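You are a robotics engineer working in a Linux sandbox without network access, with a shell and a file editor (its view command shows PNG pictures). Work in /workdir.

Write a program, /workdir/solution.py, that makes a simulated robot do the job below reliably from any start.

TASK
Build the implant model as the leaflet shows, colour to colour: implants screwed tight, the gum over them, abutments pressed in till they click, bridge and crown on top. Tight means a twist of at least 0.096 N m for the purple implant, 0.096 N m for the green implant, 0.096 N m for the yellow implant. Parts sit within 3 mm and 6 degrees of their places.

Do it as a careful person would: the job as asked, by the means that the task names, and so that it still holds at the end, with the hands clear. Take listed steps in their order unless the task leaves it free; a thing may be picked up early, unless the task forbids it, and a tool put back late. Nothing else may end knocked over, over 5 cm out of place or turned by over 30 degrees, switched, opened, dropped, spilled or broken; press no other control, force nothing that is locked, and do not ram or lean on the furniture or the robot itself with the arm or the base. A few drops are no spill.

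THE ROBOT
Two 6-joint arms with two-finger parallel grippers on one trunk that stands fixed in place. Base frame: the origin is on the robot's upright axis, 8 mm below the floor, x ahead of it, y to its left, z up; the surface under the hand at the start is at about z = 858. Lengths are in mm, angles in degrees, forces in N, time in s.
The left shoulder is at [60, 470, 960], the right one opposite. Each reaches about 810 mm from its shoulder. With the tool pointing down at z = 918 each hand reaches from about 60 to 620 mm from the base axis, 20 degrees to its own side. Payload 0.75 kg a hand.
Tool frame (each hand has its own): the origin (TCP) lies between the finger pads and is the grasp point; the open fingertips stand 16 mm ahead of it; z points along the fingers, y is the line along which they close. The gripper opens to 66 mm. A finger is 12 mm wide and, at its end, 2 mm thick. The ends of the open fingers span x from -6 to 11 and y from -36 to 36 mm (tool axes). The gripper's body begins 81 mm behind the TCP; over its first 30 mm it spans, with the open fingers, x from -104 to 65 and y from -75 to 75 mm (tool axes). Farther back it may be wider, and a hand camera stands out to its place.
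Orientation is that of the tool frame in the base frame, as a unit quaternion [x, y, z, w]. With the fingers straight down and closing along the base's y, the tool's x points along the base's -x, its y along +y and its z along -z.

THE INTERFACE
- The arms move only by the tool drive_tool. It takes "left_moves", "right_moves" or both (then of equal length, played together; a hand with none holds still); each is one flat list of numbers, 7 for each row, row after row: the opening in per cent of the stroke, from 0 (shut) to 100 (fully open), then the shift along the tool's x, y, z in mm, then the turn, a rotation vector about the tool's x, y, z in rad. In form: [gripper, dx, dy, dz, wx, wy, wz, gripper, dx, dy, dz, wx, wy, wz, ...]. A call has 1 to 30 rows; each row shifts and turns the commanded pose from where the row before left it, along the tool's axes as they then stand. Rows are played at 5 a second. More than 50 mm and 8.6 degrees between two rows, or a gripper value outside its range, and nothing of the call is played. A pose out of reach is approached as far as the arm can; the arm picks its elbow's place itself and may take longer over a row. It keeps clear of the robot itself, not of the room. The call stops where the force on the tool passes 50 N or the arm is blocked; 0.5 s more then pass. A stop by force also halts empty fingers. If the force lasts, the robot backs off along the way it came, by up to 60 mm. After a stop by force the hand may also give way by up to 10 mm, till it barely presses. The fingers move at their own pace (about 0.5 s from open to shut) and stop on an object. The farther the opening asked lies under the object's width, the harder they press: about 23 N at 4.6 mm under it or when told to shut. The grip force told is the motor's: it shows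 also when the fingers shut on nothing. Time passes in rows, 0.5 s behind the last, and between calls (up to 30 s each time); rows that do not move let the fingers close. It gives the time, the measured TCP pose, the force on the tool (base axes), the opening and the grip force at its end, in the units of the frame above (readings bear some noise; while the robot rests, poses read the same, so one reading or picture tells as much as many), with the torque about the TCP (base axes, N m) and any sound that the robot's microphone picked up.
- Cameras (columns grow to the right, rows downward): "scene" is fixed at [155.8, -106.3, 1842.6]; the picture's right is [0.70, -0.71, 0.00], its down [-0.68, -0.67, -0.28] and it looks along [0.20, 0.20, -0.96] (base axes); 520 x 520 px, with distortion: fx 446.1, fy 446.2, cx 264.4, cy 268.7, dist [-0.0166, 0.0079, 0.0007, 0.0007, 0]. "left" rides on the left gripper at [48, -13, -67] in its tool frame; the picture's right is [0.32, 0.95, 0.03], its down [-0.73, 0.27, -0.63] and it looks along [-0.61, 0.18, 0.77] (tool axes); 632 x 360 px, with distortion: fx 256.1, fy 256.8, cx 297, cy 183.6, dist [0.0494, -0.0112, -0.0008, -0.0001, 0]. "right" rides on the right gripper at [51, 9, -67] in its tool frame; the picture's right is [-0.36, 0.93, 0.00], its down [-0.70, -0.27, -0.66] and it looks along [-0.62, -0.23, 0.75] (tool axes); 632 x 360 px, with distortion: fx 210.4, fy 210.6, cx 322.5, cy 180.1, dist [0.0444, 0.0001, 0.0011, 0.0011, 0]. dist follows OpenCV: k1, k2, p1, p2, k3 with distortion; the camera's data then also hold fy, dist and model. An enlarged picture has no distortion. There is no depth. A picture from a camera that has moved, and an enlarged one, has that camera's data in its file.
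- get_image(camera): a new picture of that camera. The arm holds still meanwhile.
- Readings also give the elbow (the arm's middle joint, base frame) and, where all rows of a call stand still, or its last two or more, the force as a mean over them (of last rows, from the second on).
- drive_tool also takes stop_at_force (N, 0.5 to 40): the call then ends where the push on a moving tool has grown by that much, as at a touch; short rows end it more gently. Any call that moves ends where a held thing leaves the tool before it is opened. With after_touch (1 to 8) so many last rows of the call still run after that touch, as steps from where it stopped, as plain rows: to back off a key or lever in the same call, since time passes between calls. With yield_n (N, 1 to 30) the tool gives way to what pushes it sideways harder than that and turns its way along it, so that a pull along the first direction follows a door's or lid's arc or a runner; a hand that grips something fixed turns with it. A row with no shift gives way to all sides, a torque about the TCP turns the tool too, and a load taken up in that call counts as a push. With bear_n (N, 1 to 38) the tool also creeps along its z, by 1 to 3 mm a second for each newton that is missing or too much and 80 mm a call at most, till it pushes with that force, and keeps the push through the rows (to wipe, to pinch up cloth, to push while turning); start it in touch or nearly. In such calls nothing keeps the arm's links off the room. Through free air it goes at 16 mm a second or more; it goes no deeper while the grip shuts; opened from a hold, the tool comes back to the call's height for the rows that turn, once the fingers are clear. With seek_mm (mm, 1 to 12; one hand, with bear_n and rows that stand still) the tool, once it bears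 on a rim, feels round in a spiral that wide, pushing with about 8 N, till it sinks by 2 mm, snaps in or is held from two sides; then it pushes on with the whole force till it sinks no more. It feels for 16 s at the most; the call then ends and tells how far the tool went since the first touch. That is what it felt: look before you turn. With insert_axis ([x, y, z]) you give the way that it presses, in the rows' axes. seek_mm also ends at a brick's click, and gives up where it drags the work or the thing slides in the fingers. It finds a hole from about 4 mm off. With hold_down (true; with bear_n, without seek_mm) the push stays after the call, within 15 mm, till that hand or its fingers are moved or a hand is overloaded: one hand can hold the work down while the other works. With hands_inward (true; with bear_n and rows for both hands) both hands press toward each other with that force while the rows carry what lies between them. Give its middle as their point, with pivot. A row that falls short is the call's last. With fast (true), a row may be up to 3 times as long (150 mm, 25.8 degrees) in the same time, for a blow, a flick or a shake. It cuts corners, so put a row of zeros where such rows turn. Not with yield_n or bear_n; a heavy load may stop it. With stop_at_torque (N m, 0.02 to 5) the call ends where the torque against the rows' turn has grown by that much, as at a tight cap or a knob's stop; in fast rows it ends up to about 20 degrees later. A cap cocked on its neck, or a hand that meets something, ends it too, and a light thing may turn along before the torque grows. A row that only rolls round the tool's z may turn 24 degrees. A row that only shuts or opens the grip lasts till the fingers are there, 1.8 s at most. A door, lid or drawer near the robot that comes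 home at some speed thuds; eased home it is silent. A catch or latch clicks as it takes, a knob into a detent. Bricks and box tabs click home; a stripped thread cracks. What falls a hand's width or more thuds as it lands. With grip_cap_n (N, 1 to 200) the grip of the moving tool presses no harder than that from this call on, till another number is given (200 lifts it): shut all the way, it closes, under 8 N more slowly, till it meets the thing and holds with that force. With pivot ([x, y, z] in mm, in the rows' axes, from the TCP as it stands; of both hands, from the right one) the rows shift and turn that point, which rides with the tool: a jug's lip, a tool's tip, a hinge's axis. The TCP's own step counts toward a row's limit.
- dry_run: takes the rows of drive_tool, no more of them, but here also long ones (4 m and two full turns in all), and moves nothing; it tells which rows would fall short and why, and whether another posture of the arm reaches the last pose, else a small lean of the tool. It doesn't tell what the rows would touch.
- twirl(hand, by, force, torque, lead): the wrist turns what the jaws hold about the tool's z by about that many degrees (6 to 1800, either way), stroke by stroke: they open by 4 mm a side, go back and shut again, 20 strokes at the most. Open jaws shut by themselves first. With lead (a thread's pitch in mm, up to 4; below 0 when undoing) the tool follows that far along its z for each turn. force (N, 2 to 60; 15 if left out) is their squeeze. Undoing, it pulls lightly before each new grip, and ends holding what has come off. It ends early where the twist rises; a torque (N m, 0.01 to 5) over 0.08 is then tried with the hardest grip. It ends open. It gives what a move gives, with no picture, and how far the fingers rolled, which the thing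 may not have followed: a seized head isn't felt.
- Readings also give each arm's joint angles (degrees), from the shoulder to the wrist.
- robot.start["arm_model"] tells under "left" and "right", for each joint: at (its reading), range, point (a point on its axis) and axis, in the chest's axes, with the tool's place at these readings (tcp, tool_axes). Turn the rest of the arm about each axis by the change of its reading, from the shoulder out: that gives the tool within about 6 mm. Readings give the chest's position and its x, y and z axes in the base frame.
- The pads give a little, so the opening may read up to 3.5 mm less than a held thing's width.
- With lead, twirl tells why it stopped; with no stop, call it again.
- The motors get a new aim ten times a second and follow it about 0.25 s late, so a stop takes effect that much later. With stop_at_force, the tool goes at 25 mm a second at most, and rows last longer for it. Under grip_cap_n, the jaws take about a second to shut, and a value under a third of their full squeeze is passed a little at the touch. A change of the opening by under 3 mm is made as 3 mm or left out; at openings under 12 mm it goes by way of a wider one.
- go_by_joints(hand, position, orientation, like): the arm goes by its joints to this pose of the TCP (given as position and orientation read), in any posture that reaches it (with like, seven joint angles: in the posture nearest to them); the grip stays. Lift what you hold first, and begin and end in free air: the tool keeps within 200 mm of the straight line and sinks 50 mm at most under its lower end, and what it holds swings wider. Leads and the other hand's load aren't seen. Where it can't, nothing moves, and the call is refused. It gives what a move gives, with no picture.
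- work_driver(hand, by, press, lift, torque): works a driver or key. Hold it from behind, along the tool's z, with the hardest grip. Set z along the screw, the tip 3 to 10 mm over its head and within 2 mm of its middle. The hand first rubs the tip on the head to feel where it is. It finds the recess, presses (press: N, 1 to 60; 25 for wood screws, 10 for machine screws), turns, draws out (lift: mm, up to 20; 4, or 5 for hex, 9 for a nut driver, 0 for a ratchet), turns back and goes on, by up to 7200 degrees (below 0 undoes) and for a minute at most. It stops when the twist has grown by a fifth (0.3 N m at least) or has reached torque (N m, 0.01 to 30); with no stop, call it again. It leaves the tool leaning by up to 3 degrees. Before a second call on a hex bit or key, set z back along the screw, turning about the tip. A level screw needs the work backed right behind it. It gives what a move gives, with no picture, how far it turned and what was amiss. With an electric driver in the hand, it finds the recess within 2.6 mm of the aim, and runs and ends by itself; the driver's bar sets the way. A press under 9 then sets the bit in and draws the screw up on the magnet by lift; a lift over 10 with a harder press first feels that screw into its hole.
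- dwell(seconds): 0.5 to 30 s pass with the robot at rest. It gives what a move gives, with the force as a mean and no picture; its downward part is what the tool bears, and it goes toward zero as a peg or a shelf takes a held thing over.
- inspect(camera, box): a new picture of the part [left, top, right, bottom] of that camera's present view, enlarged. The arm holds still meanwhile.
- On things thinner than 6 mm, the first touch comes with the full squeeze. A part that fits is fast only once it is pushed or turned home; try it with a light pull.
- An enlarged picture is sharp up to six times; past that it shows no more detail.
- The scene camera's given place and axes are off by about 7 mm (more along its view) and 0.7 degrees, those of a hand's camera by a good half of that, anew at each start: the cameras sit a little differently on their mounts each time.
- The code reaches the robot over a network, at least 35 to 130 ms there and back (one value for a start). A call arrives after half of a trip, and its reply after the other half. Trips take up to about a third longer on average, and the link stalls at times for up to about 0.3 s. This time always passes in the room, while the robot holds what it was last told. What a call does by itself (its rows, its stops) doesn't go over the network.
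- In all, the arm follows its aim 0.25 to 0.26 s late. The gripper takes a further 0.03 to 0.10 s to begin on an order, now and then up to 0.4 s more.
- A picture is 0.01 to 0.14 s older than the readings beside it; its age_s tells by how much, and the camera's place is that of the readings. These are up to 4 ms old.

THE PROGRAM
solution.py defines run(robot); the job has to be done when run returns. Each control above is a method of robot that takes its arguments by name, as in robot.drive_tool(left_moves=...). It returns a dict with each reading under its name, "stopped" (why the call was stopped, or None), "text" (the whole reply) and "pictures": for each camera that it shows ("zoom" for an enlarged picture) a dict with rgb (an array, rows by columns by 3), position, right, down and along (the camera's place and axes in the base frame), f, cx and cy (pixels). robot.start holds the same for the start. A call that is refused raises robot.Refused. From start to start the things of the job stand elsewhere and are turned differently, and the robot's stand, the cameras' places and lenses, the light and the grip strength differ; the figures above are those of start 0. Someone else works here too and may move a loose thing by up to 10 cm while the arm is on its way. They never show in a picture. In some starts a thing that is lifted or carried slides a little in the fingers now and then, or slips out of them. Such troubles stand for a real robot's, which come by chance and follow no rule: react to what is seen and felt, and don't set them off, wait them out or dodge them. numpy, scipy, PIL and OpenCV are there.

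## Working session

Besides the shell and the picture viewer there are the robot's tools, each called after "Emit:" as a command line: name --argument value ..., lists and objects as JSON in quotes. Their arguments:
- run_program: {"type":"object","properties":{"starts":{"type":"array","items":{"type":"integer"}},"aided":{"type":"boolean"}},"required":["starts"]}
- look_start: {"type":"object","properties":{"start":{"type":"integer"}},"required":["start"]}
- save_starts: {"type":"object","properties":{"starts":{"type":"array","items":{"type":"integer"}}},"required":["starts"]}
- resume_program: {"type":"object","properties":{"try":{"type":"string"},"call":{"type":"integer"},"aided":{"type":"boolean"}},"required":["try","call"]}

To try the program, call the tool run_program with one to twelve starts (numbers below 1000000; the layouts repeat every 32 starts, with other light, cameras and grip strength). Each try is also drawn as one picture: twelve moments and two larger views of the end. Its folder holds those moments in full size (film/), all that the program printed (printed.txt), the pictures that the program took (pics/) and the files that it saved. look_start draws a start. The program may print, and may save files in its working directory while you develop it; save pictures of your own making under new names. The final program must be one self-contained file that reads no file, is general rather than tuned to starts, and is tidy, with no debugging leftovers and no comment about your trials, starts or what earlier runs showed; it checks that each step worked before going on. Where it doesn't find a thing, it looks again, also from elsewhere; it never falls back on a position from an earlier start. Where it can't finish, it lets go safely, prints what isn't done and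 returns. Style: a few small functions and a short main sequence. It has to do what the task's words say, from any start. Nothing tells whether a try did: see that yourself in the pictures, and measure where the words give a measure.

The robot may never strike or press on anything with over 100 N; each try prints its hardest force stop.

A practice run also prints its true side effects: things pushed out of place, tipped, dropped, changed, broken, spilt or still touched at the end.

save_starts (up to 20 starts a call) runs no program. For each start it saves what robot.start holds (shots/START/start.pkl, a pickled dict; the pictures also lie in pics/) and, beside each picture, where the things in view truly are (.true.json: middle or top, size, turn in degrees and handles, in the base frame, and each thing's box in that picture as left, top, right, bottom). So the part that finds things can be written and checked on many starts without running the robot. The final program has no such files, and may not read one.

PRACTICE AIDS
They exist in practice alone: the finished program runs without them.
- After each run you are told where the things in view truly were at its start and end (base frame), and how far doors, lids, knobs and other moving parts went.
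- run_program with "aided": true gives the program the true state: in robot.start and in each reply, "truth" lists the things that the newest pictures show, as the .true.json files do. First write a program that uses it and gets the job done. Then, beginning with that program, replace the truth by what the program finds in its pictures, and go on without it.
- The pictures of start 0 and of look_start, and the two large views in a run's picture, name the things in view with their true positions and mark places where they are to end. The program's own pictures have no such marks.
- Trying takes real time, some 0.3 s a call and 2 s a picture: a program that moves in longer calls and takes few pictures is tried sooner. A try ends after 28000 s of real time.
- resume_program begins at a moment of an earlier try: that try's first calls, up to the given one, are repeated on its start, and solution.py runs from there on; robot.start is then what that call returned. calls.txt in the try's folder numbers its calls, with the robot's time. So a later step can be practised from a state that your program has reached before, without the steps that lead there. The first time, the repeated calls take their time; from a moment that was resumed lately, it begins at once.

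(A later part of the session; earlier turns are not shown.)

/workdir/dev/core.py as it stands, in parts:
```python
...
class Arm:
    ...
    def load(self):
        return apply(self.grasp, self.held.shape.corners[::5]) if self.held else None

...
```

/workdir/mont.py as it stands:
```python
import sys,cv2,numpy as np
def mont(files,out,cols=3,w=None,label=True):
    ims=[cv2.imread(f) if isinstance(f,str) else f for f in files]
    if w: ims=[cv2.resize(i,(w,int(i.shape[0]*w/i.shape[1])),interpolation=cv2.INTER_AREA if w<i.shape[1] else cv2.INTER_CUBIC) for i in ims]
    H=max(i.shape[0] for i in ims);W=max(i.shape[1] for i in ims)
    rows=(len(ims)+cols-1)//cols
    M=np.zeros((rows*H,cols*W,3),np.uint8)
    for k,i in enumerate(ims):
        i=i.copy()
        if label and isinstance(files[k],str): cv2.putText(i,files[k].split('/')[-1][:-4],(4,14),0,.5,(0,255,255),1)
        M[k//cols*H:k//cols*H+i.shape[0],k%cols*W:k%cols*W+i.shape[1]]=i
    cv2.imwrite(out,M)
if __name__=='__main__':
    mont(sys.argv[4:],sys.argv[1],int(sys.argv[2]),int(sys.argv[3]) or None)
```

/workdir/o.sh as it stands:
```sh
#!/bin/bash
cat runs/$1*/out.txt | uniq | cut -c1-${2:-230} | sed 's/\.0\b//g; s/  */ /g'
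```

Emit:
run_program --starts '[1,2,3,4,5,6,7,8,9,11,12,13]' --aided true

```text
start 1: the program ran to its end; ended at 379 s after 248 calls; force stops 0; side effects: none; picture: runs/024_start1/film.png
truly, at the start (base frame, mm): gum mask middle [354.0, -387.0, 865.0], turned -18.0 degrees; single crown middle [406.0, 127.0, 874.0], turned -45.0 degrees; dental bridge middle [409.0, 293.0, 874.0], turned 14.0 degrees; purple implant middle [270.0, 131.0, 868.0], turned -137.0 degrees; green implant middle [328.0, 121.0, 868.0], turned 149.0 degrees; yellow implant middle [462.0, 166.0, 867.0], turned -92.0 degrees; green abutment middle [381.0, -357.0, 867.0], turned -141.0 degrees; yellow abutment middle [471.0, -69.0, 867.0], turned 42.0 degrees; purple abutment middle [298.0, -370.0, 877.0], turned 166.0 degrees; abutment stand middle [382.0, -305.0, 867.0], turned -93.0 degrees; jawbone model middle [353.0, -148.0, 885.0], turned -92.0 degrees; end lamp lower arm middle [626.0, -268.0, 1135.0], turned to 0.0 degrees (shut -30.0, open 30.0); end lamp swivel middle [594.0, -289.0, 903.0], turned to 0.0 degrees (shut -70.0, open 70.0); teaching lamp lower arm middle [671.0, 526.0, 1119.0], turned to 0.0 degrees (shut -30.0, open 30.0); teaching lamp swivel middle [618.0, 504.0, 903.0], turned to -0.0 degrees (shut -70.0, open 70.0); implant stand middle [372.0, 24.0, 875.0], turned -89.0 degrees
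truly, at the end (base frame, mm): gum mask middle [354.0, -387.0, 865.0], turned -18.0 degrees; single crown middle [406.0, 127.0, 874.0], turned -45.0 degrees; dental bridge middle [409.0, 293.0, 874.0], turned 14.0 degrees; purple implant middle [352.0, -126.0, 917.0], turned 145.0 degrees; green implant middle [328.0, 121.0, 868.0], turned 149.0 degrees; yellow implant middle [353.0, -86.0, 905.0], turned 173.0 degrees; green abutment middle [381.0, -357.0, 867.0], turned -141.0 degrees; yellow abutment middle [471.0, -69.0, 867.0], turned 42.0 degrees; purple abutment middle [298.0, -370.0, 877.0], turned 166.0 degrees; jawbone model middle [352.0, -146.0, 885.0], turned -91.0 degrees; implant stand middle [372.0, 24.0, 875.0], turned -89.0 degrees; abutment stand middle [382.0, -305.0, 867.0], turned -93.0 degrees; implant model leaflet middle [613.0, -13.0, 986.0], turned -95.0 degrees; end lamp swivel middle [594.0, -289.0, 903.0], turned to 0.0 degrees (shut -70.0, open 70.0); end lamp lower arm middle [626.0, -268.0, 1135.0], turned to 0.0 degrees (shut -30.0, open 30.0)
truly, parts that move: end lamp lower arm turns from -30 (shut) to 30 (open) degrees: 0 at the start, 0 to 0 on the way, 0 at the end; end lamp swivel turns from -70 (shut) to 70 (open) degrees: 0 at the start, 0 to 0 on the way, 0 at the end; teaching lamp lower arm turns from -30 (shut) to 30 (open) degrees: 0 at the start, 0 to 0 on the way, 0 at the end; teaching lamp swivel turns from -70 (shut) to 70 (open) degrees: -0 at the start, -0 to -0 on the way, -0 at the end; syringe screw plunger turns from 0 (shut) to 360 (open) degrees: -0 at the start, -0 to -0 on the way, -0 at the end; syringe screw plunger turns from 0 (shut) to 360 (open) degrees: -0 at the start, -0 to -0 on the way, -0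 at the end; syringe screw plunger turns from 0 (shut) to 360 (open) degrees: -0 at the start, -0 to -0 on the way, -0 at the end
VERDICT ['gum', 'bridge', 'crown', 'yellow abutment', 'purple implant', 'purple abutment', 'green implant', 'green abutment']

start 2: the program ran to its end; ended at 1233 s after 786 calls; force stops 0; side effects: none; picture: runs/024_start2/film.png
truly, at the start (base frame, mm): gum mask middle [507.0, -304.0, 864.0], turned -167.0 degrees; single crown middle [536.0, 131.0, 873.0], turned -135.0 degrees; dental bridge middle [382.0, 352.0, 873.0], turned 172.0 degrees; purple implant middle [468.0, 98.0, 867.0], turned 52.0 degrees; green implant middle [412.0, 203.0, 868.0], turned 170.0 degrees; yellow implant middle [392.0, 294.0, 867.0], turned -86.0 degrees; green abutment middle [347.0, -274.0, 866.0], turned 147.0 degrees; yellow abutment middle [539.0, 71.0, 867.0], turned 95.0 degrees; purple abutment middle [463.0, 20.0, 867.0], turned -117.0 degrees; abutment stand middle [387.0, -197.0, 880.0], turned -121.0 degrees; implant stand middle [379.0, 116.0, 874.0], turned -93.0 degrees; jawbone model middle [385.0, -45.0, 884.0], turned -102.0 degrees; end lamp lower arm middle [649.0, -173.0, 1135.0], turned to 0.0 degrees (shut -30.0, open 30.0); end lamp swivel middle [616.0, -191.0, 903.0], turned to 0.0 degrees (shut -70.0, open 70.0); implant model leaflet middle [671.0, 106.0, 983.0], turned -97.0 degrees
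truly, at the end (base frame, mm): gum mask middle [385.0, -45.0, 917.0], turned -101.0 degrees; single crown middle [396.0, 13.0, 942.0], turned 78.0 degrees; dental bridge middle [380.0, -64.0, 942.0], turned -101.0 degrees; purple implant middle [388.0, -25.0, 903.0], turned -136.0 degrees; green implant middle [373.0, -102.0, 903.0], turned -161.0 degrees; yellow abutment middle [396.0, 13.0, 929.0], turned -110.0 degrees; purple abutment middle [388.0, -25.0, 929.0], turned 95.0 degrees; implant stand middle [379.0, 116.0, 874.0], turned -93.0 degrees; abutment stand middle [387.0, -197.0, 880.0], turned -121.0 degrees; jawbone model middle [384.0, -44.0, 884.0], turned -101.0 degrees
truly, parts that move: end lamp lower arm turns from -30 (shut) to 30 (open) degrees: 0 at the start, 0 to 0 on the way, 0 at the end; end lamp swivel turns from -70 (shut) to 70 (open) degrees: 0 at the start, 0 to 0 on the way, 0 at the end; teaching lamp swivel turns from -70 (shut) to 70 (open) degrees: -0 at the start, -0 to -0 on the way, -0 at the end; syringe screw plunger turns from 0 (shut) to 360 (open) degrees: -0 at the start, -0 to -0 on the way, -0 at the end
VERDICT OK

start 3: the program ran to its end; ended at 164 s after 123 calls; force stops 0; side effects: none; picture: runs/024_start3/film.png
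truly, at the start (base frame, mm): 
truly, at the end (base frame, mm): 
truly, parts that move: teaching lamp swivel turns from -70 (shut) to 70 (open) degrees: -0 at the start, -0 to -0 on the way, -0 at the end; teaching lamp lower arm turns from -30 (shut) to 30 (open) degrees: 0 at the start, 0 to 0 on the way, 0 at the end; syringe screw plunger turns from 0 (shut) to 360 (open) degrees: 0 at the start, 0 to 0 on the way, 0 at the end; syringe screw plunger turns from 0 (shut) to 360 (open) degrees: 0 at the start, 0 to 0 on the way, 0 at the end; syringe screw plunger turns from 0 (shut) to 360 (open) degrees: 0 at the start, 0 to 0 on the way, 0 at the end; syringe screw plunger turns from 0 (shut) to 360 (open) degrees: 0 at the start, 0 to 0 on the way, 0 at the end

start 4: the program ran to its end; ended at 459 s after 311 calls; force stops 0; side effects: none; picture: runs/024_start4/film.png
truly, at the start (base frame, mm): gum mask middle [405.0, -242.0, 859.0], turned -21.0 degrees; single crown middle [471.0, 443.0, 868.0], turned -104.0 degrees; dental bridge middle [350.0, 362.0, 868.0], turned 80.0 degrees; purple implant middle [522.0, 182.0, 862.0], turned -169.0 degrees; green implant middle [501.0, 268.0, 862.0], turned 35.0 degrees; yellow implant middle [495.0, 40.0, 861.0], turned -77.0 degrees; green abutment middle [545.0, -67.0, 861.0], turned -134.0 degrees; yellow abutment middle [475.0, -202.0, 866.0], turned -1.0 degrees; purple abutment middle [508.0, -131.0, 861.0], turned -110.0 degrees; abutment stand middle [407.0, -128.0, 861.0], turned -93.0 degrees; jawbone model middle [401.0, 33.0, 880.0], turned -92.0 degrees; implant stand middle [425.0, 197.0, 869.0], turned -89.0 degrees; end lamp lower arm middle [670.0, -91.0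, 1129.0], turned to 0.0 degrees (shut -30.0, open 30.0); end lamp swivel middle [638.0, -110.0, 897.0], turned to 0.0 degrees (shut -70.0, open 70.0); implant model leaflet middle [657.0, 168.0, 978.0], turned -96.0 degrees
truly, at the end (base frame, mm): gum mask middle [405.0, -242.0, 859.0], turned -21.0 degrees; single crown middle [471.0, 443.0, 868.0], turned -104.0 degrees; dental bridge middle [350.0, 362.0, 868.0], turned 80.0 degrees; purple implant middle [522.0, 182.0, 862.0], turned -169.0 degrees; green implant middle [501.0, 268.0, 862.0], turned 35.0 degrees; yellow implant middle [404.0, 95.0, 900.0], turned -60.0 degrees; green abutment middle [545.0, -67.0, 861.0], turned -133.0 degrees; yellow abutment middle [475.0, -202.0, 866.0], turned -1.0 degrees; purple abutment middle [508.0, -131.0, 861.0], turned -110.0 degrees; abutment stand middle [407.0, -128.0, 861.0], turned -93.0 degrees; implant stand middle [425.0, 197.0, 869.0], turned -89.0 degrees; jawbone model middle [401.0, 34.0, 880.0], turned -93.0 degrees
truly, parts that move: end lamp lower arm turns from -30 (shut) to 30 (open) degrees: 0 at the start, 0 to 0 on the way, 0 at the end; end lamp swivel turns from -70 (shut) to 70 (open) degrees: 0 at the start, 0 to 0 on the way, 0 at the end
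VERDICT ['gum', 'bridge', 'crown', 'yellow abutment', 'purple implant', 'purple abutment', 'green implant', 'green abutment']

start 5: the program ran to its end; ended at 466 s after 338 calls; force stops 0; side effects: none; picture: runs/024_start5/film.png
truly, at the start (base frame, mm): gum mask middle [509.0, -274.0, 860.0], turned 13.0 degrees; single crown middle [460.0, 287.0, 869.0], turned 103.0 degrees; dental bridge middle [398.0, 211.0, 869.0], turned -5.0 degrees; purple implant middle [399.0, 80.0, 863.0], turned 44.0 degrees; green implant middle [355.0, 283.0, 863.0], turned 129.0 degrees; yellow implant middle [457.0, 358.0, 863.0], turned 45.0 degrees; green abutment middle [392.0, -288.0, 862.0], turned 110.0 degrees; yellow abutment middle [480.0, -218.0, 866.0], turned -50.0 degrees; purple abutment middle [606.0, -76.0, 862.0], turned 124.0 degrees; implant stand middle [406.0, 129.0, 870.0], turned -75.0 degrees; jawbone model middle [451.0, -35.0, 880.0], turned -80.0 degrees; abutment stand middle [496.0, -177.0, 863.0], turned -73.0 degrees; implant model leaflet middle [662.0, 147.0, 978.0], turned -88.0 degrees; end lamp lower arm middle [741.0, -99.0, 1131.0], turned to 0.0 degrees (shut -30.0, open 30.0)
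truly, at the end (base frame, mm): gum mask middle [509.0, -274.0, 860.0], turned 13.0 degrees; single crown middle [460.0, 287.0, 869.0], turned 103.0 degrees; dental bridge middle [398.0, 211.0, 869.0], turned -5.0 degrees; purple implant middle [400.0, 82.0, 863.0], turned 56.0 degrees; green implant middle [355.0, 283.0, 863.0], turned 129.0 degrees; yellow implant middle [442.0, 33.0, 899.0], turned 84.0 degrees; green abutment middle [392.0, -288.0, 862.0], turned 110.0 degrees; yellow abutment middle [480.0, -218.0, 866.0], turned -50.0 degrees; purple abutment middle [606.0, -76.0, 862.0], turned 124.0 degrees; implant stand middle [406.0, 129.0, 870.0], turned -75.0 degrees; jawbone model middle [450.0, -25.0, 880.0], turned -82.0 degrees
truly, parts that move: end lamp lower arm turns from -30 (shut) to 30 (open) degrees: 0 at the start, 0 to 0 on the way, 0 at the end; end lamp swivel turns from -70 (shut) to 70 (open) degrees: 0 at the start, 0 to 0 on the way, 0 at the end; teaching lamp swivel turns from -70 (shut) to 70 (open) degrees: -0 at the start, -0 to -0 on the way, -0 at the end; syringe screw plunger turns from 0 (shut) to 360 (open) degrees: -0 at the start, -0 to -0 on the way, -0 at the end; syringe screw plunger turns from 0 (shut) to 360 (open) degrees: -0 at the start, -0 to -0 on the way, -0 at the end
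VERDICT ['gum', 'bridge', 'crown', 'yellow abutment', 'purple implant', 'purple abutment', 'green implant', 'green abutment']

start 6: the program ran to its end; ended at 1464 s after 920 calls; force stops 0; side effects: none; picture: runs/024_start6/film.png
truly, at the start (base frame, mm): gum mask middle [401.0, -402.0, 850.0], turned -24.0 degrees; single crown middle [530.0, 107.0, 859.0], turned 94.0 degrees; dental bridge middle [486.0, 244.0, 859.0], turned -126.0 degrees; purple implant middle [400.0, 3.0, 853.0], turned -83.0 degrees; green implant middle [554.0, -245.0, 854.0], turned 162.0 degrees; yellow implant middle [436.0, 135.0, 853.0], turned -22.0 degrees; green abutment middle [328.0, -246.0, 852.0], turned -145.0 degrees; yellow abutment middle [405.0, -325.0, 858.0], turned 159.0 degrees; purple abutment middle [518.0, -145.0, 852.0], turned -180.0 degrees; abutment stand middle [426.0, -292.0, 853.0], turned -92.0 degrees; implant stand middle [493.0, 29.0, 861.0], turned -112.0 degrees; jawbone model middle [439.0, -130.0, 871.0], turned -100.0 degrees; end lamp lower arm middle [691.0, -288.0, 1120.0], turned to 0.0 degrees (shut -30.0, open 30.0); end lamp swivel middle [657.0, -304.0, 888.0], turned to 0.0 degrees (shut -70.0, open 70.0); implant model leaflet middle [712.0, -13.0, 972.0], turned -94.0 degrees
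truly, at the end (base frame, mm): gum mask middle [436.0, -130.0, 907.0], turned -99.0 degrees; single crown middle [447.0, -69.0, 933.0], turned 83.0 degrees; dental bridge middle [434.0, -151.0, 934.0], turned 81.0 degrees; purple implant middle [441.0, -110.0, 891.0], turned 0.0 degrees; green implant middle [427.0, -192.0, 891.0], turned 19.0 degrees; yellow implant middle [447.0, -69.0, 891.0], turned -51.0 degrees; jawbone model middle [437.0, -130.0, 871.0], turned -99.0 degrees; abutment stand middle [426.0, -292.0, 853.0], turned -92.0 degrees
truly, parts that move: end lamp lower arm turns from -30 (shut) to 30 (open) degrees: 0 at the start, 0 to 0 on the way, 0 at the end; end lamp swivel turns from -70 (shut) to 70 (open) degrees: 0 at the start, 0 to 0 on the way, 0 at the end; teaching lamp swivel turns from -70 (shut) to 70 (open) degrees: -0 at the start, -0 to -0 on the way, -0 at the end; syringe screw plunger turns from 0 (shut) to 360 (open) degrees: 0 at the start, 0 to 0 on the way, 0 at the end; syringe screw plunger turns from 0 (shut) to 360 (open) degrees: 0 at the start, 0 to 0 on the way, 0 at the end; syringe screw plunger turns from 0 (shut) to 360 (open) degrees: 0 at the start, 0 to 0 on the way, 0 at the end; syringe screw plunger turns from 0 (shut) to 360 (open) degrees: 0 at the start, 0 to 0 on the way, 0 at the end
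VERDICT OK

start 7: the program ran to its end; ended at 190 s after 151 calls; force stops 0; side effects: none; picture: runs/024_start7/film.png
truly, at the start (base frame, mm): gum mask middle [405.0, -295.0, 859.0], turned -2.0 degrees; single crown middle [432.0, 319.0, 868.0], turned 17.0 degrees; dental bridge middle [492.0, 195.0, 868.0], turned 1.0 degrees; purple implant middle [332.0, 35.0, 862.0], turned -147.0 degrees; green implant middle [530.0, 286.0, 863.0], turned -61.0 degrees; yellow implant middle [523.0, -60.0, 862.0], turned 147.0 degrees; green abutment middle [469.0, -243.0, 861.0], turned -172.0 degrees; yellow abutment middle [482.0, 19.0, 861.0], turned 127.0 degrees; purple abutment middle [548.0, -277.0, 861.0], turned -137.0 degrees; jawbone model middle [413.0, -46.0, 879.0], turned -93.0 degrees; implant stand middle [445.0, 124.0, 875.0], turned -168.0 degrees; abutment stand middle [406.0, -190.0, 862.0], turned -91.0 degrees; implant model leaflet middle [676.0, 72.0, 982.0], turned -95.0 degrees; end lamp lower arm middle [681.0, -174.0, 1130.0], turned to 0.0 degrees (shut -30.0, open 30.0); end lamp swivel middle [649.0, -194.0, 898.0], turned to 0.0 degrees (shut -70.0, open 70.0)
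truly, at the end (base frame, mm): gum mask middle [405.0, -295.0, 859.0], turned -2.0 degrees; single crown middle [432.0, 319.0, 868.0], turned 17.0 degrees; dental bridge middle [492.0, 195.0, 868.0], turned 1.0 degrees; purple implant middle [332.0, 35.0, 862.0], turned -147.0 degrees; green implant middle [530.0, 286.0, 863.0], turned -61.0 degrees; yellow implant middle [416.0, 13.0, 912.0], turned -132.0 degrees; green abutment middle [469.0, -243.0, 861.0], turned -172.0 degrees; yellow abutment middle [482.0, 19.0, 861.0], turned 127.0 degrees; purple abutment middle [548.0, -277.0, 861.0], turned -137.0 degrees; abutment stand middle [406.0, -190.0, 862.0], turned -91.0 degrees; jawbone model middle [412.0, -46.0, 879.0], turned -93.0 degrees; implant stand middle [445.0, 124.0, 875.0], turned -168.0 degrees
truly, parts that move: end lamp lower arm turns from -30 (shut) to 30 (open) degrees: 0 at the start, 0 to 0 on the way, 0 at the end; end lamp swivel turns from -70 (shut) to 70 (open) degrees: 0 at the start, 0 to 0 on the way, 0 at the end; syringe screw plunger turns from 0 (shut) to 360 (open) degrees: 0 at the start, 0 to 0 on the way, 0 at the end
VERDICT ['gum', 'bridge', 'crown', 'yellow implant', 'yellow abutment', 'purple implant', 'purple abutment', 'green implant', 'green abutment']

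start 8: the program ran to its end; ended at 800 s after 535 calls; force stops 0; side effects: none; picture: runs/024_start8/film.png
truly, at the start (base frame, mm): gum mask middle [597.0, -315.0, 849.0], turned -170.0 degrees; single crown middle [467.0, 213.0, 858.0], turned -25.0 degrees; dental bridge middle [561.0, 291.0, 858.0], turned -71.0 degrees; purple implant middle [406.0, 238.0, 852.0], turned 157.0 degrees; green implant middle [404.0, -19.0, 852.0], turned 168.0 degrees; yellow implant middle [425.0, -80.0, 852.0], turned 9.0 degrees; green abutment middle [633.0, -241.0, 851.0], turned -130.0 degrees; yellow abutment middle [628.0, -59.0, 851.0], turned 46.0 degrees; purple abutment middle [464.0, -211.0, 851.0], turned -5.0 degrees; implant stand middle [486.0, 84.0, 859.0], turned -87.0 degrees; jawbone model middle [498.0, -85.0, 870.0], turned -84.0 degrees; abutment stand middle [534.0, -248.0, 851.0], turned -82.0 degrees
truly, at the end (base frame, mm): gum mask middle [597.0, -315.0, 849.0], turned -170.0 degrees; single crown middle [467.0, 213.0, 858.0], turned -25.0 degrees; dental bridge middle [561.0, 291.0, 858.0], turned -71.0 degrees; purple implant middle [495.0, -63.0, 892.0], turned 63.0 degrees; green implant middle [404.0, -19.0, 852.0], turned 168.0 degrees; yellow implant middle [490.0, -22.0, 890.0], turned 60.0 degrees; green abutment middle [633.0, -241.0, 851.0], turned -130.0 degrees; yellow abutment middle [628.0, -59.0, 851.0], turned 46.0 degrees; purple abutment middle [464.0, -211.0, 851.0], turned -5.0 degrees; jawbone model middle [497.0, -84.0, 870.0], turned -83.0 degrees; implant stand middle [486.0, 84.0, 859.0], turned -87.0 degrees; abutment stand middle [534.0, -248.0, 851.0], turned -82.0 degrees;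 implant model leaflet middle [745.0, 104.0, 964.0], turned -75.0 degrees; end lamp swivel middle [757.0, -185.0, 887.0], turned to 0.0 degrees (shut -70.0, open 70.0); end lamp lower arm middle [785.0, -160.0, 1119.0], turned to 0.0 degrees (shut -30.0, open 30.0)
truly, parts that move: end lamp swivel turns from -70 (shut) to 70 (open) degrees: 0 at the start, 0 to 0 on the way, 0 at the end; end lamp lower arm turns from -30 (shut) to 30 (open) degrees: 0 at the start, 0 to 0 on the way, 0 at the end
VERDICT ['gum', 'bridge', 'crown', 'yellow abutment', 'purple abutment', 'green implant', 'green abutment']

start 9: the program ran to its end; ended at 174 s after 145 calls; force stops 0; side effects: none; picture: runs/024_start9/film.png
truly, at the start (base frame, mm): gum mask middle [376.0, -290.0, 855.0], turned -8.0 degrees; single crown middle [501.0, 162.0, 863.0], turned 143.0 degrees; dental bridge middle [506.0, 310.0, 863.0], turned 151.0 degrees; purple implant middle [446.0, 226.0, 858.0], turned -121.0 degrees; green implant middle [525.0, -96.0, 858.0], turned 73.0 degrees; yellow implant middle [387.0, 83.0, 857.0], turned 112.0 degrees; green abutment middle [535.0, 32.0, 862.0], turned 146.0 degrees; yellow abutment middle [346.0, -100.0, 862.0], turned -85.0 degrees; purple abutment middle [317.0, -282.0, 860.0], turned 88.0 degrees; abutment stand middle [412.0, -224.0, 871.0], turned -137.0 degrees; jawbone model middle [429.0, -60.0, 875.0], turned -101.0 degrees; implant stand middle [476.0, 99.0, 865.0], turned -101.0 degrees; end lamp lower arm middle [678.0, -223.0, 1125.0], turned to 0.0 degrees (shut -30.0, open 30.0); end lamp swivel middle [644.0, -238.0, 893.0], turned to 0.0 degrees (shut -70.0, open 70.0)
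truly, at the end (base frame, mm): gum mask middle [376.0, -290.0, 855.0], turned -8.0 degrees; single crown middle [501.0, 162.0, 863.0], turned 143.0 degrees; dental bridge middle [506.0, 310.0, 863.0], turned 151.0 degrees; purple implant middle [446.0, 226.0, 858.0], turned -121.0 degrees; green implant middle [525.0, -96.0, 858.0], turned 73.0 degrees; yellow implant middle [410.0, 105.0, 857.0], turned 67.0 degrees; green abutment middle [535.0, 32.0, 862.0], turned 146.0 degrees; yellow abutment middle [346.0, -100.0, 862.0], turned -85.0 degrees; purple abutment middle [317.0, -282.0, 860.0], turned 88.0 degrees; abutment stand middle [412.0, -224.0, 871.0], turned -137.0 degrees; jawbone model middle [429.0, -60.0, 875.0], turned -101.0 degrees
truly, parts that move: end lamp lower arm turns from -30 (shut) to 30 (open) degrees: 0 at the start, 0 to 0 on the way, 0 at the end; end lamp swivel turns from -70 (shut) to 70 (open) degrees: 0 at the start, 0 to 0 on the way, 0 at the end
VERDICT ['gum', 'bridge', 'crown', 'yellow implant', 'yellow abutment', 'purple implant', 'purple abutment', 'green implant', 'green abutment']

start 11: the program ran to its end; ended at 1123 s after 683 calls; force stops 0; side effects: none; picture: runs/024_start11/film.png
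truly, at the start (base frame, mm): gum mask middle [485.0, -407.0, 859.0], turned 156.0 degrees; single crown middle [521.0, -121.0, 867.0], turned -72.0 degrees; dental bridge middle [470.0, 304.0, 867.0], turned 17.0 degrees; purple implant middle [445.0, 109.0, 861.0], turned -52.0 degrees; green implant middle [330.0, -131.0, 862.0], turned 113.0 degrees; yellow implant middle [479.0, 185.0, 861.0], turned -96.0 degrees; green abutment middle [383.0, -369.0, 865.0], turned -20.0 degrees; yellow abutment middle [532.0, -308.0, 860.0], turned 150.0 degrees; purple abutment middle [531.0, -208.0, 861.0], turned 101.0 degrees; abutment stand middle [434.0, -298.0, 874.0], turned -41.0 degrees; jawbone model middle [427.0, -126.0, 878.0], turned -96.0 degrees; end lamp lower arm middle [690.0, -267.0, 1129.0], turned to 0.0 degrees (shut -30.0, open 30.0); implant stand middle [458.0, 29.0, 874.0], turned -157.0 degrees
truly, at the end (base frame, mm): gum mask middle [425.0, -127.0, 911.0], turned -97.0 degrees; single crown middle [521.0, -121.0, 867.0], turned -72.0 degrees; dental bridge middle [470.0, 304.0, 867.0], turned 17.0 degrees; purple implant middle [427.0, -108.0, 897.0], turned -131.0 degrees; green implant middle [418.0, -185.0, 897.0], turned -161.0 degrees; yellow implant middle [432.0, -69.0, 897.0], turned 148.0 degrees; green abutment middle [383.0, -369.0, 865.0], turned -20.0 degrees; yellow abutment middle [529.0, -412.0, 860.0], turned 52.0 degrees; purple abutment middle [531.0, -208.0, 861.0], turned 101.0 degrees; jawbone model middle [425.0, -127.0, 878.0], turned -97.0 degrees; abutment stand middle [434.0, -298.0, 874.0], turned -41.0 degrees
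truly, parts that move: end lamp lower arm turns from -30 (shut) to 30 (open) degrees: 0 at the start, 0 to 0 on the way, 0 at the end; end lamp swivel turns from -70 (shut) to 70 (open) degrees: 0 at the start, 0 to 0 on the way, 0 at the end; syringe screw plunger turns from 0 (shut) to 360 (open) degrees: 0 at the start, 0 to 0 on the way, 0 at the end; teaching lamp swivel turns from -70 (shut) to 70 (open) degrees: -0 at the start, -0 to -0 on the way, -0 at the end
VERDICT ['bridge', 'crown', 'yellow abutment', 'purple abutment', 'green abutment']

start 12: the program ran to its end; ended at 115 s after 88 calls; force stops 0; side effects: none; picture: runs/024_start12/film.png
truly, at the start (base frame, mm): gum mask middle [434.0, -254.0, 852.0], turned -12.0 degrees; single crown middle [390.0, 350.0, 861.0], turned -116.0 degrees; dental bridge middle [470.0, 235.0, 861.0], turned 176.0 degrees; purple implant middle [364.0, 277.0, 855.0], turned 85.0 degrees; green implant middle [511.0, 347.0, 856.0], turned -69.0 degrees; yellow implant middle [355.0, 136.0, 855.0], turned -150.0 degrees; green abutment middle [561.0, -237.0, 854.0], turned -69.0 degrees; yellow abutment middle [534.0, -214.0, 855.0], turned -144.0 degrees; purple abutment middle [523.0, -52.0, 854.0], turned -93.0 degrees; jawbone model middle [424.0, -15.0, 873.0], turned -93.0 degrees; implant stand middle [454.0, 164.0, 862.0], turned -97.0 degrees; abutment stand middle [434.0, -175.0, 855.0], turned -90.0 degrees
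truly, at the end (base frame, mm): gum mask middle [434.0, -254.0, 852.0], turned -12.0 degrees; single crown middle [390.0, 350.0, 861.0], turned -116.0 degrees; dental bridge middle [470.0, 235.0, 861.0], turned 176.0 degrees; purple implant middle [364.0, 277.0, 855.0], turned 85.0 degrees; green implant middle [511.0, 347.0, 856.0], turned -69.0 degrees; yellow implant middle [355.0, 136.0, 855.0], turned -150.0 degrees; green abutment middle [561.0, -237.0, 854.0], turned -69.0 degrees; yellow abutment middle [534.0, -214.0, 855.0], turned -144.0 degrees; purple abutment middle [523.0, -52.0, 854.0], turned -93.0 degrees; abutment stand middle [434.0, -175.0, 855.0], turned -90.0 degrees; jawbone model middle [424.0, -15.0, 873.0], turned -93.0 degrees; implant stand middle [454.0, 164.0, 862.0], turned -97.0 degrees
truly, parts that move: end lamp swivel turns from -70 (shut) to 70 (open) degrees: 0 at the start, 0 to 0 on the way, 0 at the end; end lamp lower arm turns from -30 (shut) to 30 (open) degrees: 0 at the start, 0 to 0 on the way, 0 at the end
VERDICT ['gum', 'bridge', 'crown', 'yellow implant', 'yellow abutment', 'purple implant', 'purple abutment', 'green implant', 'green abutment']

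start 13: the program ran to its end; ended at 1114 s after 708 calls; force stops 0; side effects: none; picture: runs/024_start13/film.png
truly, at the start (base frame, mm): gum mask middle [392.0, -259.0, 861.0], turned -27.0 degrees; single crown middle [431.0, 268.0, 870.0], turned -147.0 degrees; dental bridge middle [550.0, -9.0, 870.0], turned -110.0 degrees; purple implant middle [442.0, 211.0, 864.0], turned -20.0 degrees; green implant middle [545.0, 318.0, 864.0], turned 82.0 degrees; yellow implant middle [499.0, 377.0, 864.0], turned 113.0 degrees; green abutment middle [361.0, 47.0, 863.0], turned -114.0 degrees; yellow abutment middle [471.0, -222.0, 863.0], turned 55.0 degrees; purple abutment middle [544.0, -89.0, 863.0], turned 52.0 degrees; jawbone model middle [438.0, -6.0, 881.0], turned -101.0 degrees; abutment stand middle [453.0, -177.0, 864.0], turned -94.0 degrees; implant stand middle [493.0, 157.0, 877.0], turned -156.0 degrees; end lamp lower arm middle [686.0, -167.0, 1132.0], turned to 0.0 degrees (shut -30.0, open 30.0); end lamp swivel middle [651.0, -182.0, 900.0], turned to 0.0 degrees (shut -70.0, open 70.0)
truly, at the end (base frame, mm): gum mask middle [437.0, -4.0, 914.0], turned -101.0 degrees; single crown middle [448.0, 54.0, 938.0], turned 78.0 degrees; dental bridge middle [433.0, -22.0, 938.0], turned -101.0 degrees; purple implant middle [441.0, 16.0, 900.0], turned -22.0 degrees; green implant middle [426.0, -61.0, 900.0], turned -41.0 degrees; yellow implant middle [448.0, 54.0, 900.0], turned -21.0 degrees; green abutment middle [426.0, -61.0, 926.0], turned -170.0 degrees; abutment stand middle [453.0, -177.0, 864.0], turned -94.0 degrees; jawbone model middle [437.0, -3.0, 881.0], turned -101.0 degrees
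truly, parts that move: end lamp lower arm turns from -30 (shut) to 30 (open) degrees: 0 at the start, 0 to 0 on the way, 0 at the end; end lamp swivel turns from -70 (shut) to 70 (open) degrees: 0 at the start, 0 to 0 on the way, 0 at the end; teaching lamp swivel turns from -70 (shut) to 70 (open) degrees: -0 at the start, -0 to -0 on the way, -0 at the end; syringe screw plunger turns from 0 (shut) to 360 (open) degrees: 0 at the start, 0 to 0 on the way, 0 at the end; syringe screw plunger turns from 0 (shut) to 360 (open) degrees: 0 at the start, 0 to 0 on the way, 0 at the end; syringe screw plunger turns from 0 (shut) to 360 (open) degrees: 0 at the start, 0 to 0 on the way, 0 at the end
VERDICT OK
```

```bash
cd /workdir; for s in 1 3 7 9 12; do echo "=== $s"; ./o.sh 024_start$s/ 200 2>/dev/null | grep -v -e SNAPSHOT -e ' V ' | tail -14; done
```

```text
=== 1
=== 3
=== 7
=== 9
=== 12
```

```bash
cd /workdir && sed -i 's#runs/$1\*/out.txt#runs/$1/out.txt#' o.sh; for s in 1 3 7 9 12; do echo "=== $s"; ./o.sh 024_start$s 200 2>/dev/null | grep -v -e SNAPSHOT -e ' V ' -e VERDICT| tail -14; done
```

```text
=== 1
Stopped: the left arm found no free way back. Not done: purple implant, green implant, gum, yellow abutment, purple abutment, green abutment, bridge, crown.
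[245 378s] travel(left [-85 -12 100 0 92 0]) -> False
Traceback (most recent call last):
 File "solution.py", line 1567, in run
 try: _run(robot)
 ~~~~^^^^^^^
 File "solution.py", line 1434, in run
 park(bench)
 ~~~~^^^^^^^
 File "solution.py", line 833, in park
 raise Trouble(f"the {arm.name} arm found no free way back")
<run_path>.Trouble: the left arm found no free way back

real 540.3547949790955
=== 3
 [96 110s] search(yellow implant right ()) -> False
 [98 112s] search(yellow implant right ()) -> False
 [100 115s] search(yellow implant right ()) -> False
 [103 123s] search(yellow implant right ()) -> False
 [106 132s] search(yellow implant left ()) -> False
 [109 140s] search(yellow implant left ()) -> False
 [112 148s] search(yellow implant left ()) -> False
 [114 150s] search(yellow implant left ()) -> False
 [116 153s] search(yellow implant left ()) -> False
 [119 158s] search(yellow implant left ()) -> False
 [119 158s] sweep(yellow implant) -> False
 mount RAISED Trouble('the yellow implant was not found')
Stopped: the yellow implant was not found. Not done: yellow implant, purple implant, green implant, gum, yellow abutment, purple abutment, green abutment, bridge, crown.
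real 209.56355810165405
=== 7
 tighten -> False
 tw level -19.5
 = jaw [412. -49.6 852.5] t0.3/-67 h-93.9 | err [0. 0. 0.] true [412, -46, 879] 0 -93
[136 176s] tighten(yellow implant)
 [136 176s] longest_stroke(yellow implant) -> (left 10 -76 76)
 [138 180s] glimpse(left jaw) -> False
 [140 182s] glimpse(left jaw) -> False
 [142 184s] glimpse(left jaw) -> False
 [144 186s] glimpse(left jaw) -> False
 tighten -> False
 tw level -19.5
 = jaw [412. -49.6 852.5] t0.3/-67 h-93.9 | err [0. 0. 0.] true [412, -46, 879] 0 -93
Stopped: the yellow implant did not get tight. Not done: yellow implant, purple implant, green implant, gum, yellow abutment, purple abutment, green abutment, bridge, crown.
real 248.03014993667603
=== 9
 = yellow implant [398.1 114.4 854.4] t79/-34 h-23.2 | err [ 0. -0.3 0.6] true [410, 105, 857] 79 67
 [130] plan [398.1 114.4 854.4] t79/-34 h-23.2 (None None) stage 2.2s
 [133 136s] stays(purple abutment ()) -> False
 = yellow implant [398.1 114.4 854.4] t79/-34 h-23.2 | err [ 0. -0.3 0.6] true [410, 105, 857] 79 67
 [134] plan [398.1 114.4 854.4] t79/-34 h-23.2 (None None) stage 2.0s
 [137 136s] stays(purple abutment ()) -> False
 = yellow implant [398.1 114.4 854.4] t79/-34 h-23.2 | err [ 0. -0.3 0.6] true [410, 105, 857] 79 67
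 [138] plan [398.1 114.4 854.4] t79/-34 h-23.2 (None None) stage 2.0s
 [141 136s] stays(purple abutment ()) -> False
 = yellow implant [398.1 114.4 854.4] t79/-34 h-23.2 | err [ 0. -0.3 0.6] true [410, 105, 857] 79 67
 [142] plan [398.1 114.4 854.4] t79/-34 h-23.2 (None None) stage 2.2s
 mount RAISED Trouble('the yellow implant would not go on its place')
Stopped: the yellow implant would not go on its place. Not done: yellow implant, purple implant, green implant, gum, yellow abutment, purple abutment, green abutment, bridge, crown.
real 249.7523317337036
=== 12
 = second lamp None
 = yellow implant [337.9 144.6 851.5] t76.6/-37 h-48.9 | err [ 0.3 -0.3 0.7] true [355, 136, 855] 79 -150
 = yellow abutment [ 530.1 -231.3 858.9] t101.6/85 h-66.5 | err [-1.8 0.6 0.3] true [534, -214, 855] 104 -144
 = purple implant [345.3 281.8 852.6] t79.3/-24 h-43.8 | err [ 1.3 -0.1 0.9] true [364, 277, 855] 81 85
 = purple abutment [510.6 -45.5 859.1] t102.8/-44 h149 | err [-1.3 0.5 1.2] true [523, -52, 854] 103 -93
 = green implant [512.2 321.5 853.8] t82.3/93 h119.9 | err [ 1.1 -0.7 -0. ] true [511, 347, 856] 83 -69
 = green abutment [ 544.9 -235.9 859. ] t102.8/-20 h142.1 | err [-1.8 0.1 1.1] true [561, -237, 854] 103 -69
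[78 98s] mount(yellow implant)
 = yellow implant [337.9 144.6 851.5] t76.6/-37 h-48.9 | err [ 0.3 -0.3 0.7] true [355, 136, 855] 79 -150
 [81] plan [337.9 144.6 851.5] t76.6/-37 h-48.9 (<-6.5 left [369. 120. 864.] t28 o30 w23> <-2.6 left [423. 42. 930.] t52 o31 w23>) GOAL 1.9s
 [83] plan [338.1 146.2 849.9] t80.7/-36 h-56.7 (<-9.7 left [367. 113. 862.] t28 o39 w23> <-1.5 left [527. 55. 865.] t26 o37 w23>) stage 2.0s
 mount RAISED Refused('row 1 steps farther than a row can; nothing moved')
Stopped: row 1 steps farther than a row can; nothing moved. Not done: yellow implant, purple implant, green implant, gum, yellow abutment, purple abutment, green abutment, bridge, crown.
real 143.82900190353394
```

```bash
cd /workdir && ./o.sh 024_start1 200 | grep -v -e SNAPSHOT -e ' V ' -e VERDICT| sed -n '/mount(purple implant/,$p' | head -30; echo ==== 7; ./o.sh 024_start7 200 | grep -v -e SNAPSHOT -e ' V ' -e VERDICT| sed -n '/mount(yellow implant/,$p' | head -20; echo ==== 9;  ./o.sh 024_start9 200 | grep -v -e SNAPSHOT -e ' V ' -e VERDICT| sed -n '/mount(yellow implant/,$p' | head -20; echo === 3; ./o.sh 024_start3 200 | head -20
```

```text
[212 330s] mount(purple implant)
 [216 334s] stays(low stand ()) -> False
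 [217 334s] stays(yellow abutment ()) -> False
 [218 334s] stays(purple abutment ()) -> False
 = purple implant [275.7 110.7 864.4] t81.6/115 h126.4 | err [ 2.7 0.2 -0.6] true [270, 131, 868] 81 -137
 [219] plan [275.7 110.7 864.4] t81.6/115 h126.4 (<-0.2 left [261. 142. 876.] t22 o37 w23> <-3.2 left [ 340. -127. 935.] t60 o31 w23>) GOAL 2.2s
 [221] plan [275.9 111.5 863.9] t80.6/115 h132.5 (<-0.2 left [262. 143. 876.] t21 o37 w23> <-3.2 left [ 340. -127. 935.] t60 o31 w23>) GOAL 2.4s
 [230] grasp [-27.6 -0.9 24.5] t119.9/2 h-7.1 23
 [230 354s] insert(purple implant <-3.2 left [ 340. -127. 935.] t60 o31 w23>)
 [232] grasp [-27.6 -0.9 24.5] t119.8/2 h-7.2 23
 [242 374s] press(left purple implant) -> True
 pressed 242 tool [ 338.6 -127.3 931.3] t119.9/-9 h-5.2 lag [-0. 0.8 0.2 -1.4 0.5 0.8] w 23 F [4.8, -20.3, 13.3] [-0.03, 0.18, 0.22] [ -0.2 0.4 -17.6] t0.5/11 h87.2
 insert -> True
[245 378s] tighten(purple implant)
 [245 378s] longest_stroke(purple implant) -> (right 0 -160 160)
 [245 378s] travel(left [-85 -12 100 0 92 0]) -> False
 tighten RAISED Trouble('the left arm found no free way back')
Stopped: the left arm found no free way back. Not done: purple implant, green implant, gum, yellow abutment, purple abutment, green abutment, bridge, crown.
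[245 378s] travel(left [-85 -12 100 0 92 0]) -> False
Traceback (most recent call last):
 File "solution.py", line 1567, in run
 try: _run(robot)
 ~~~~^^^^^^^
 File "solution.py", line 1434, in run
 park(bench)
 ~~~~^^^^^^^
 File "solution.py", line 833, in park
 raise Trouble(f"the {arm.name} arm found no free way back")
<run_path>.Trouble: the left arm found no free way back

==== 7
[77 89s] mount(yellow implant)
 = yellow implant [530.2 -47.2 858.1] t78.5/-114 h-82.7 | err [ 0.3 -2. -0.2] true [523, -60, 862] 79 147
 [80] plan [530.2 -47.2 858.1] t78.5/-114 h-82.7 (<-0.5 right [514. -84. 868.] t34 o37 w23> <-2.3 right [414. 9. 934.] t45 o31 w23>) GOAL 1.0s
 [82] plan [530.7 -46. 856.1] t80.2/-115 h-72.8 (<-1.6 right [514. -83. 865.] t35 o37 w23> <-2.3 right [414. 9. 934.] t45 o31 w23>) GOAL 1.1s
 [93] grasp [26.7 -0.5 31.4] t137.7/180 h168.1 21.2
 [93 116s] insert(yellow implant <-2.3 right [414. 9. 934.] t45 o31 w23>)
 [95] grasp [26.8 -0.5 31.3] t137.7/180 h168.1 21.2
 [108 138s] press(right yellow implant) -> True
 pressed 108 tool [414.3 9.2 932.6] t137.8/-1 h179.4 lag [-0.2 1.1 0.5 0.9 0.5 -0.2] w 21.2 F [-1.9, -5.1, 12.8] [0.3, -0.02, 0.14] [ 0.6 -0.5 -14.8] t0.6/-171 h102.2
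 insert -> True
[111 142s] tighten(yellow implant)
 [111 142s] longest_stroke(yellow implant) -> (left 10 -76 76)
 [114 150s] glimpse(left jaw) -> False
 [116 152s] glimpse(left jaw) -> False
 [118 155s] glimpse(left jaw) -> False
 [120 158s] glimpse(left jaw) -> False
 tighten -> False
 tw level -19.5
 = jaw [412. -49.6 852.5] t0.3/-67 h-93.9 | err [0. 0. 0.] true [412, -46, 879] 0 -93
[124 162s] tighten(yellow implant)
==== 9
[79 99s] mount(yellow implant)
 [82 99s] stays(purple abutment ()) -> False
 = yellow implant [372.8 88.2 854.3] t78.9/-20 h-9.4 | err [-0. -0.2 0.6] true [387, 83, 857] 79 112
 [83] plan [372.8 88.2 854.3] t78.9/-20 h-9.4 (<-14.1 left [379. 75. 863.] t34 o29 w13> <-3.4 left [549. 230. 863.] t34 o27 w13>) stage 2.9s
 [85] plan [373.2 88.1 853.4] t79.4/-21 h-15.3 (<-15.6 left [380. 75. 862.] t33 o29 w13> <-3.4 left [516. 220. 863.] t34 o27 w13>) stage 2.6s
 [99 136s] stays(tall stand ()) -> False
 [100 136s] stays(yellow implant ()) -> False
 [101 136s] stays(purple abutment ()) -> False
 = yellow implant [398.1 114.4 854.4] t79/-34 h-23.2 | err [ 0. -0.3 0.6] true [410, 105, 857] 79 67
 [102] plan [398.1 114.4 854.4] t79/-34 h-23.2 (None None) stage 2.0s
 [105 136s] stays(purple abutment ()) -> False
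 = yellow implant [398.1 114.4 854.4] t79/-34 h-23.2 | err [ 0. -0.3 0.6] true [410, 105, 857] 79 67
 [106] plan [398.1 114.4 854.4] t79/-34 h-23.2 (None None) stage 2.1s
 [109 136s] stays(purple abutment ()) -> False
 = yellow implant [398.1 114.4 854.4] t79/-34 h-23.2 | err [ 0. -0.3 0.6] true [410, 105, 857] 79 67
 [110] plan [398.1 114.4 854.4] t79/-34 h-23.2 (None None) stage 2.0s
 [113 136s] stays(purple abutment ()) -> False
 = yellow implant [398.1 114.4 854.4] t79/-34 h-23.2 | err [ 0. -0.3 0.6] true [410, 105, 857] 79 67
 [114] plan [398.1 114.4 854.4] t79/-34 h-23.2 (None None) stage 2.1s
 [117 136s] stays(purple abutment ()) -> False
=== 3
[7 3s] travel(left [-88. 42.1 57.9 54.4 101.7 19.8]) -> False
[80 88s] search(yellow implant scene ()) -> False
scale 0.9304557301362839
 = jaw [393. -9.2 856.4] t0/0 h-82.9
 = leaflet [636.1 180. 856.2] t0.2/126 h-78
 = gum [ 472.8 -261.5 857.2] t0.5/174 h6.1
 = bridge [315.3 298. 857.2] t0.8/106 h-97.8
 = crown [482.3 76.4 856.5] t0.1/133 h-145.3
 = tall stand [386.3 140. 857. ] t0.4/-133 h-167.3
 = low stand [ 435.3 -169.1 856.9] t0.3/-145 h-153.6
 = first lamp [544.1 644.2 865.6] t1/-146 h-108.1
 = second lamp [ 649.4 -105.1 856.9] t0.8/-86 h-129.7
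 = yellow implant None
 = yellow abutment [458.9 -72.2 868.8] t102.5/80 h-94.6
 = purple implant [438.5 299.6 863.1] t81.1/-111 h-121.8
 = purple abutment [ 519.7 -156.2 875.1] t119.9/-125 h62.4
 = green implant [501.8 225.7 864.2] t83.1/-160 h-115.8
 = green abutment [ 331.7 -167. 868.9] t103/99 h-89.1
[87 88s] mount(yellow implant)
 [90 88s] stays(yellow implant ()) -> False
```

```bash
cd /workdir && ls runs/024_start3/pics | head -5; ls runs/024_start3/fits | tail -42 | tr '\n' ' '; ls runs/024_start7/fits | tail -22 | tr '\n' ' '
```

```text
000_left.json
000_left.png
000_right.json
000_right.png
000_scene.json
0032_jaw.jpg 0034_jaw.jpg 0036_jaw.jpg 0038_jaw.jpg 0040_jaw.jpg 0042_jaw.jpg 0044_jaw.jpg 0046_jaw.jpg 0048_jaw.jpg 0050_jaw.jpg 0052_jaw.jpg 0054_jaw.jpg 0056_leaflet.jpg 0060_tall_stand.jpg 0061_low_stand.jpg 0062_first_lamp.jpg 0063_first_lamp.jpg 0064_first_lamp.jpg 0065_first_lamp.jpg 0066_first_lamp.jpg 0067_second_lamp.jpg 0068_second_lamp.jpg 0069_second_lamp.jpg 0070_second_lamp.jpg 0071_gum.jpg 0072_bridge.jpg 0073_bridge.jpg 0074_bridge.jpg 0075_crown.jpg 0076_crown.jpg 0077_crown.jpg 0078_crown.jpg 0079_crown.jpg 0080_yellow_implant.jpg 0081_purple_implant.jpg 0082_purple_implant.jpg 0083_green_implant.jpg 0084_green_implant.jpg 0085_yellow_abutment.jpg 0086_purple_abutment.jpg 0087_green_abutment.jpg 0119_yellow_implant.jpg 0072_purple_implant.jpg 0073_green_implant.jpg 0074_green_implant.jpg 0075_yellow_abutment.jpg 0076_purple_abutment.jpg 0077_green_abutment.jpg 0082_yellow_implant.jpg 0093_yellow_implant.jpg 0095_yellow_implant.jpg 0096_jaw.jpg 0114_jaw.jpg 0116_jaw.jpg 0118_jaw.jpg 0120_jaw.jpg 0126_jaw.jpg 0128_jaw.jpg 0130_jaw.jpg 0132_jaw.jpg 0138_jaw.jpg 0140_jaw.jpg 0142_jaw.jpg 0144_jaw.jpg 
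```

```bash
cd /workdir && python mont.py tmp/m.png 3 520 runs/024_start7/fits/{0096,0114,0116}_jaw.jpg runs/024_start3/fits/{0060_tall_stand,0080_yellow_implant,0119_yellow_implant}.jpg runs/024_start9/fits/{0085_yellow_implant,0101_yellow_implant}.jpg runs/024_start3/pics/000_scene.png; ls runs/024_start9/fits | tail -22 | tr '\n' ' '; python -c "
import json
for t in json.load(open('shots/3/pics/000_scene.true.json')): print(t)" | cut -c1-200 | grep -i -e implant
```

```text
0073_yellow_implant.jpg 0074_purple_implant.jpg 0075_green_implant.jpg 0076_green_implant.jpg 0077_yellow_abutment.jpg 0078_purple_abutment.jpg 0079_green_abutment.jpg 0083_purple_abutment.jpg 0085_yellow_implant.jpg 0100_tall_stand.jpg 0101_yellow_implant.jpg 0102_purple_abutment.jpg 0106_purple_abutment.jpg 0110_purple_abutment.jpg 0114_purple_abutment.jpg 0118_purple_abutment.jpg 0122_purple_abutment.jpg 0126_purple_abutment.jpg 0130_purple_abutment.jpg 0134_purple_abutment.jpg 0138_purple_abutment.jpg 0142_purple_abutment.jpg Traceback (most recent call last):
  File "<string>", line 3, in <module>
    for t in json.load(open('shots/3/pics/000_scene.true.json')): print(t)
                       ~~~~^^^^^^^^^^^^^^^^^^^^^^^^^^^^^^^^^^^^
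FileNotFoundError: [Errno 2] No such file or directory: 'shots/3/pics/000_scene.true.json'
```

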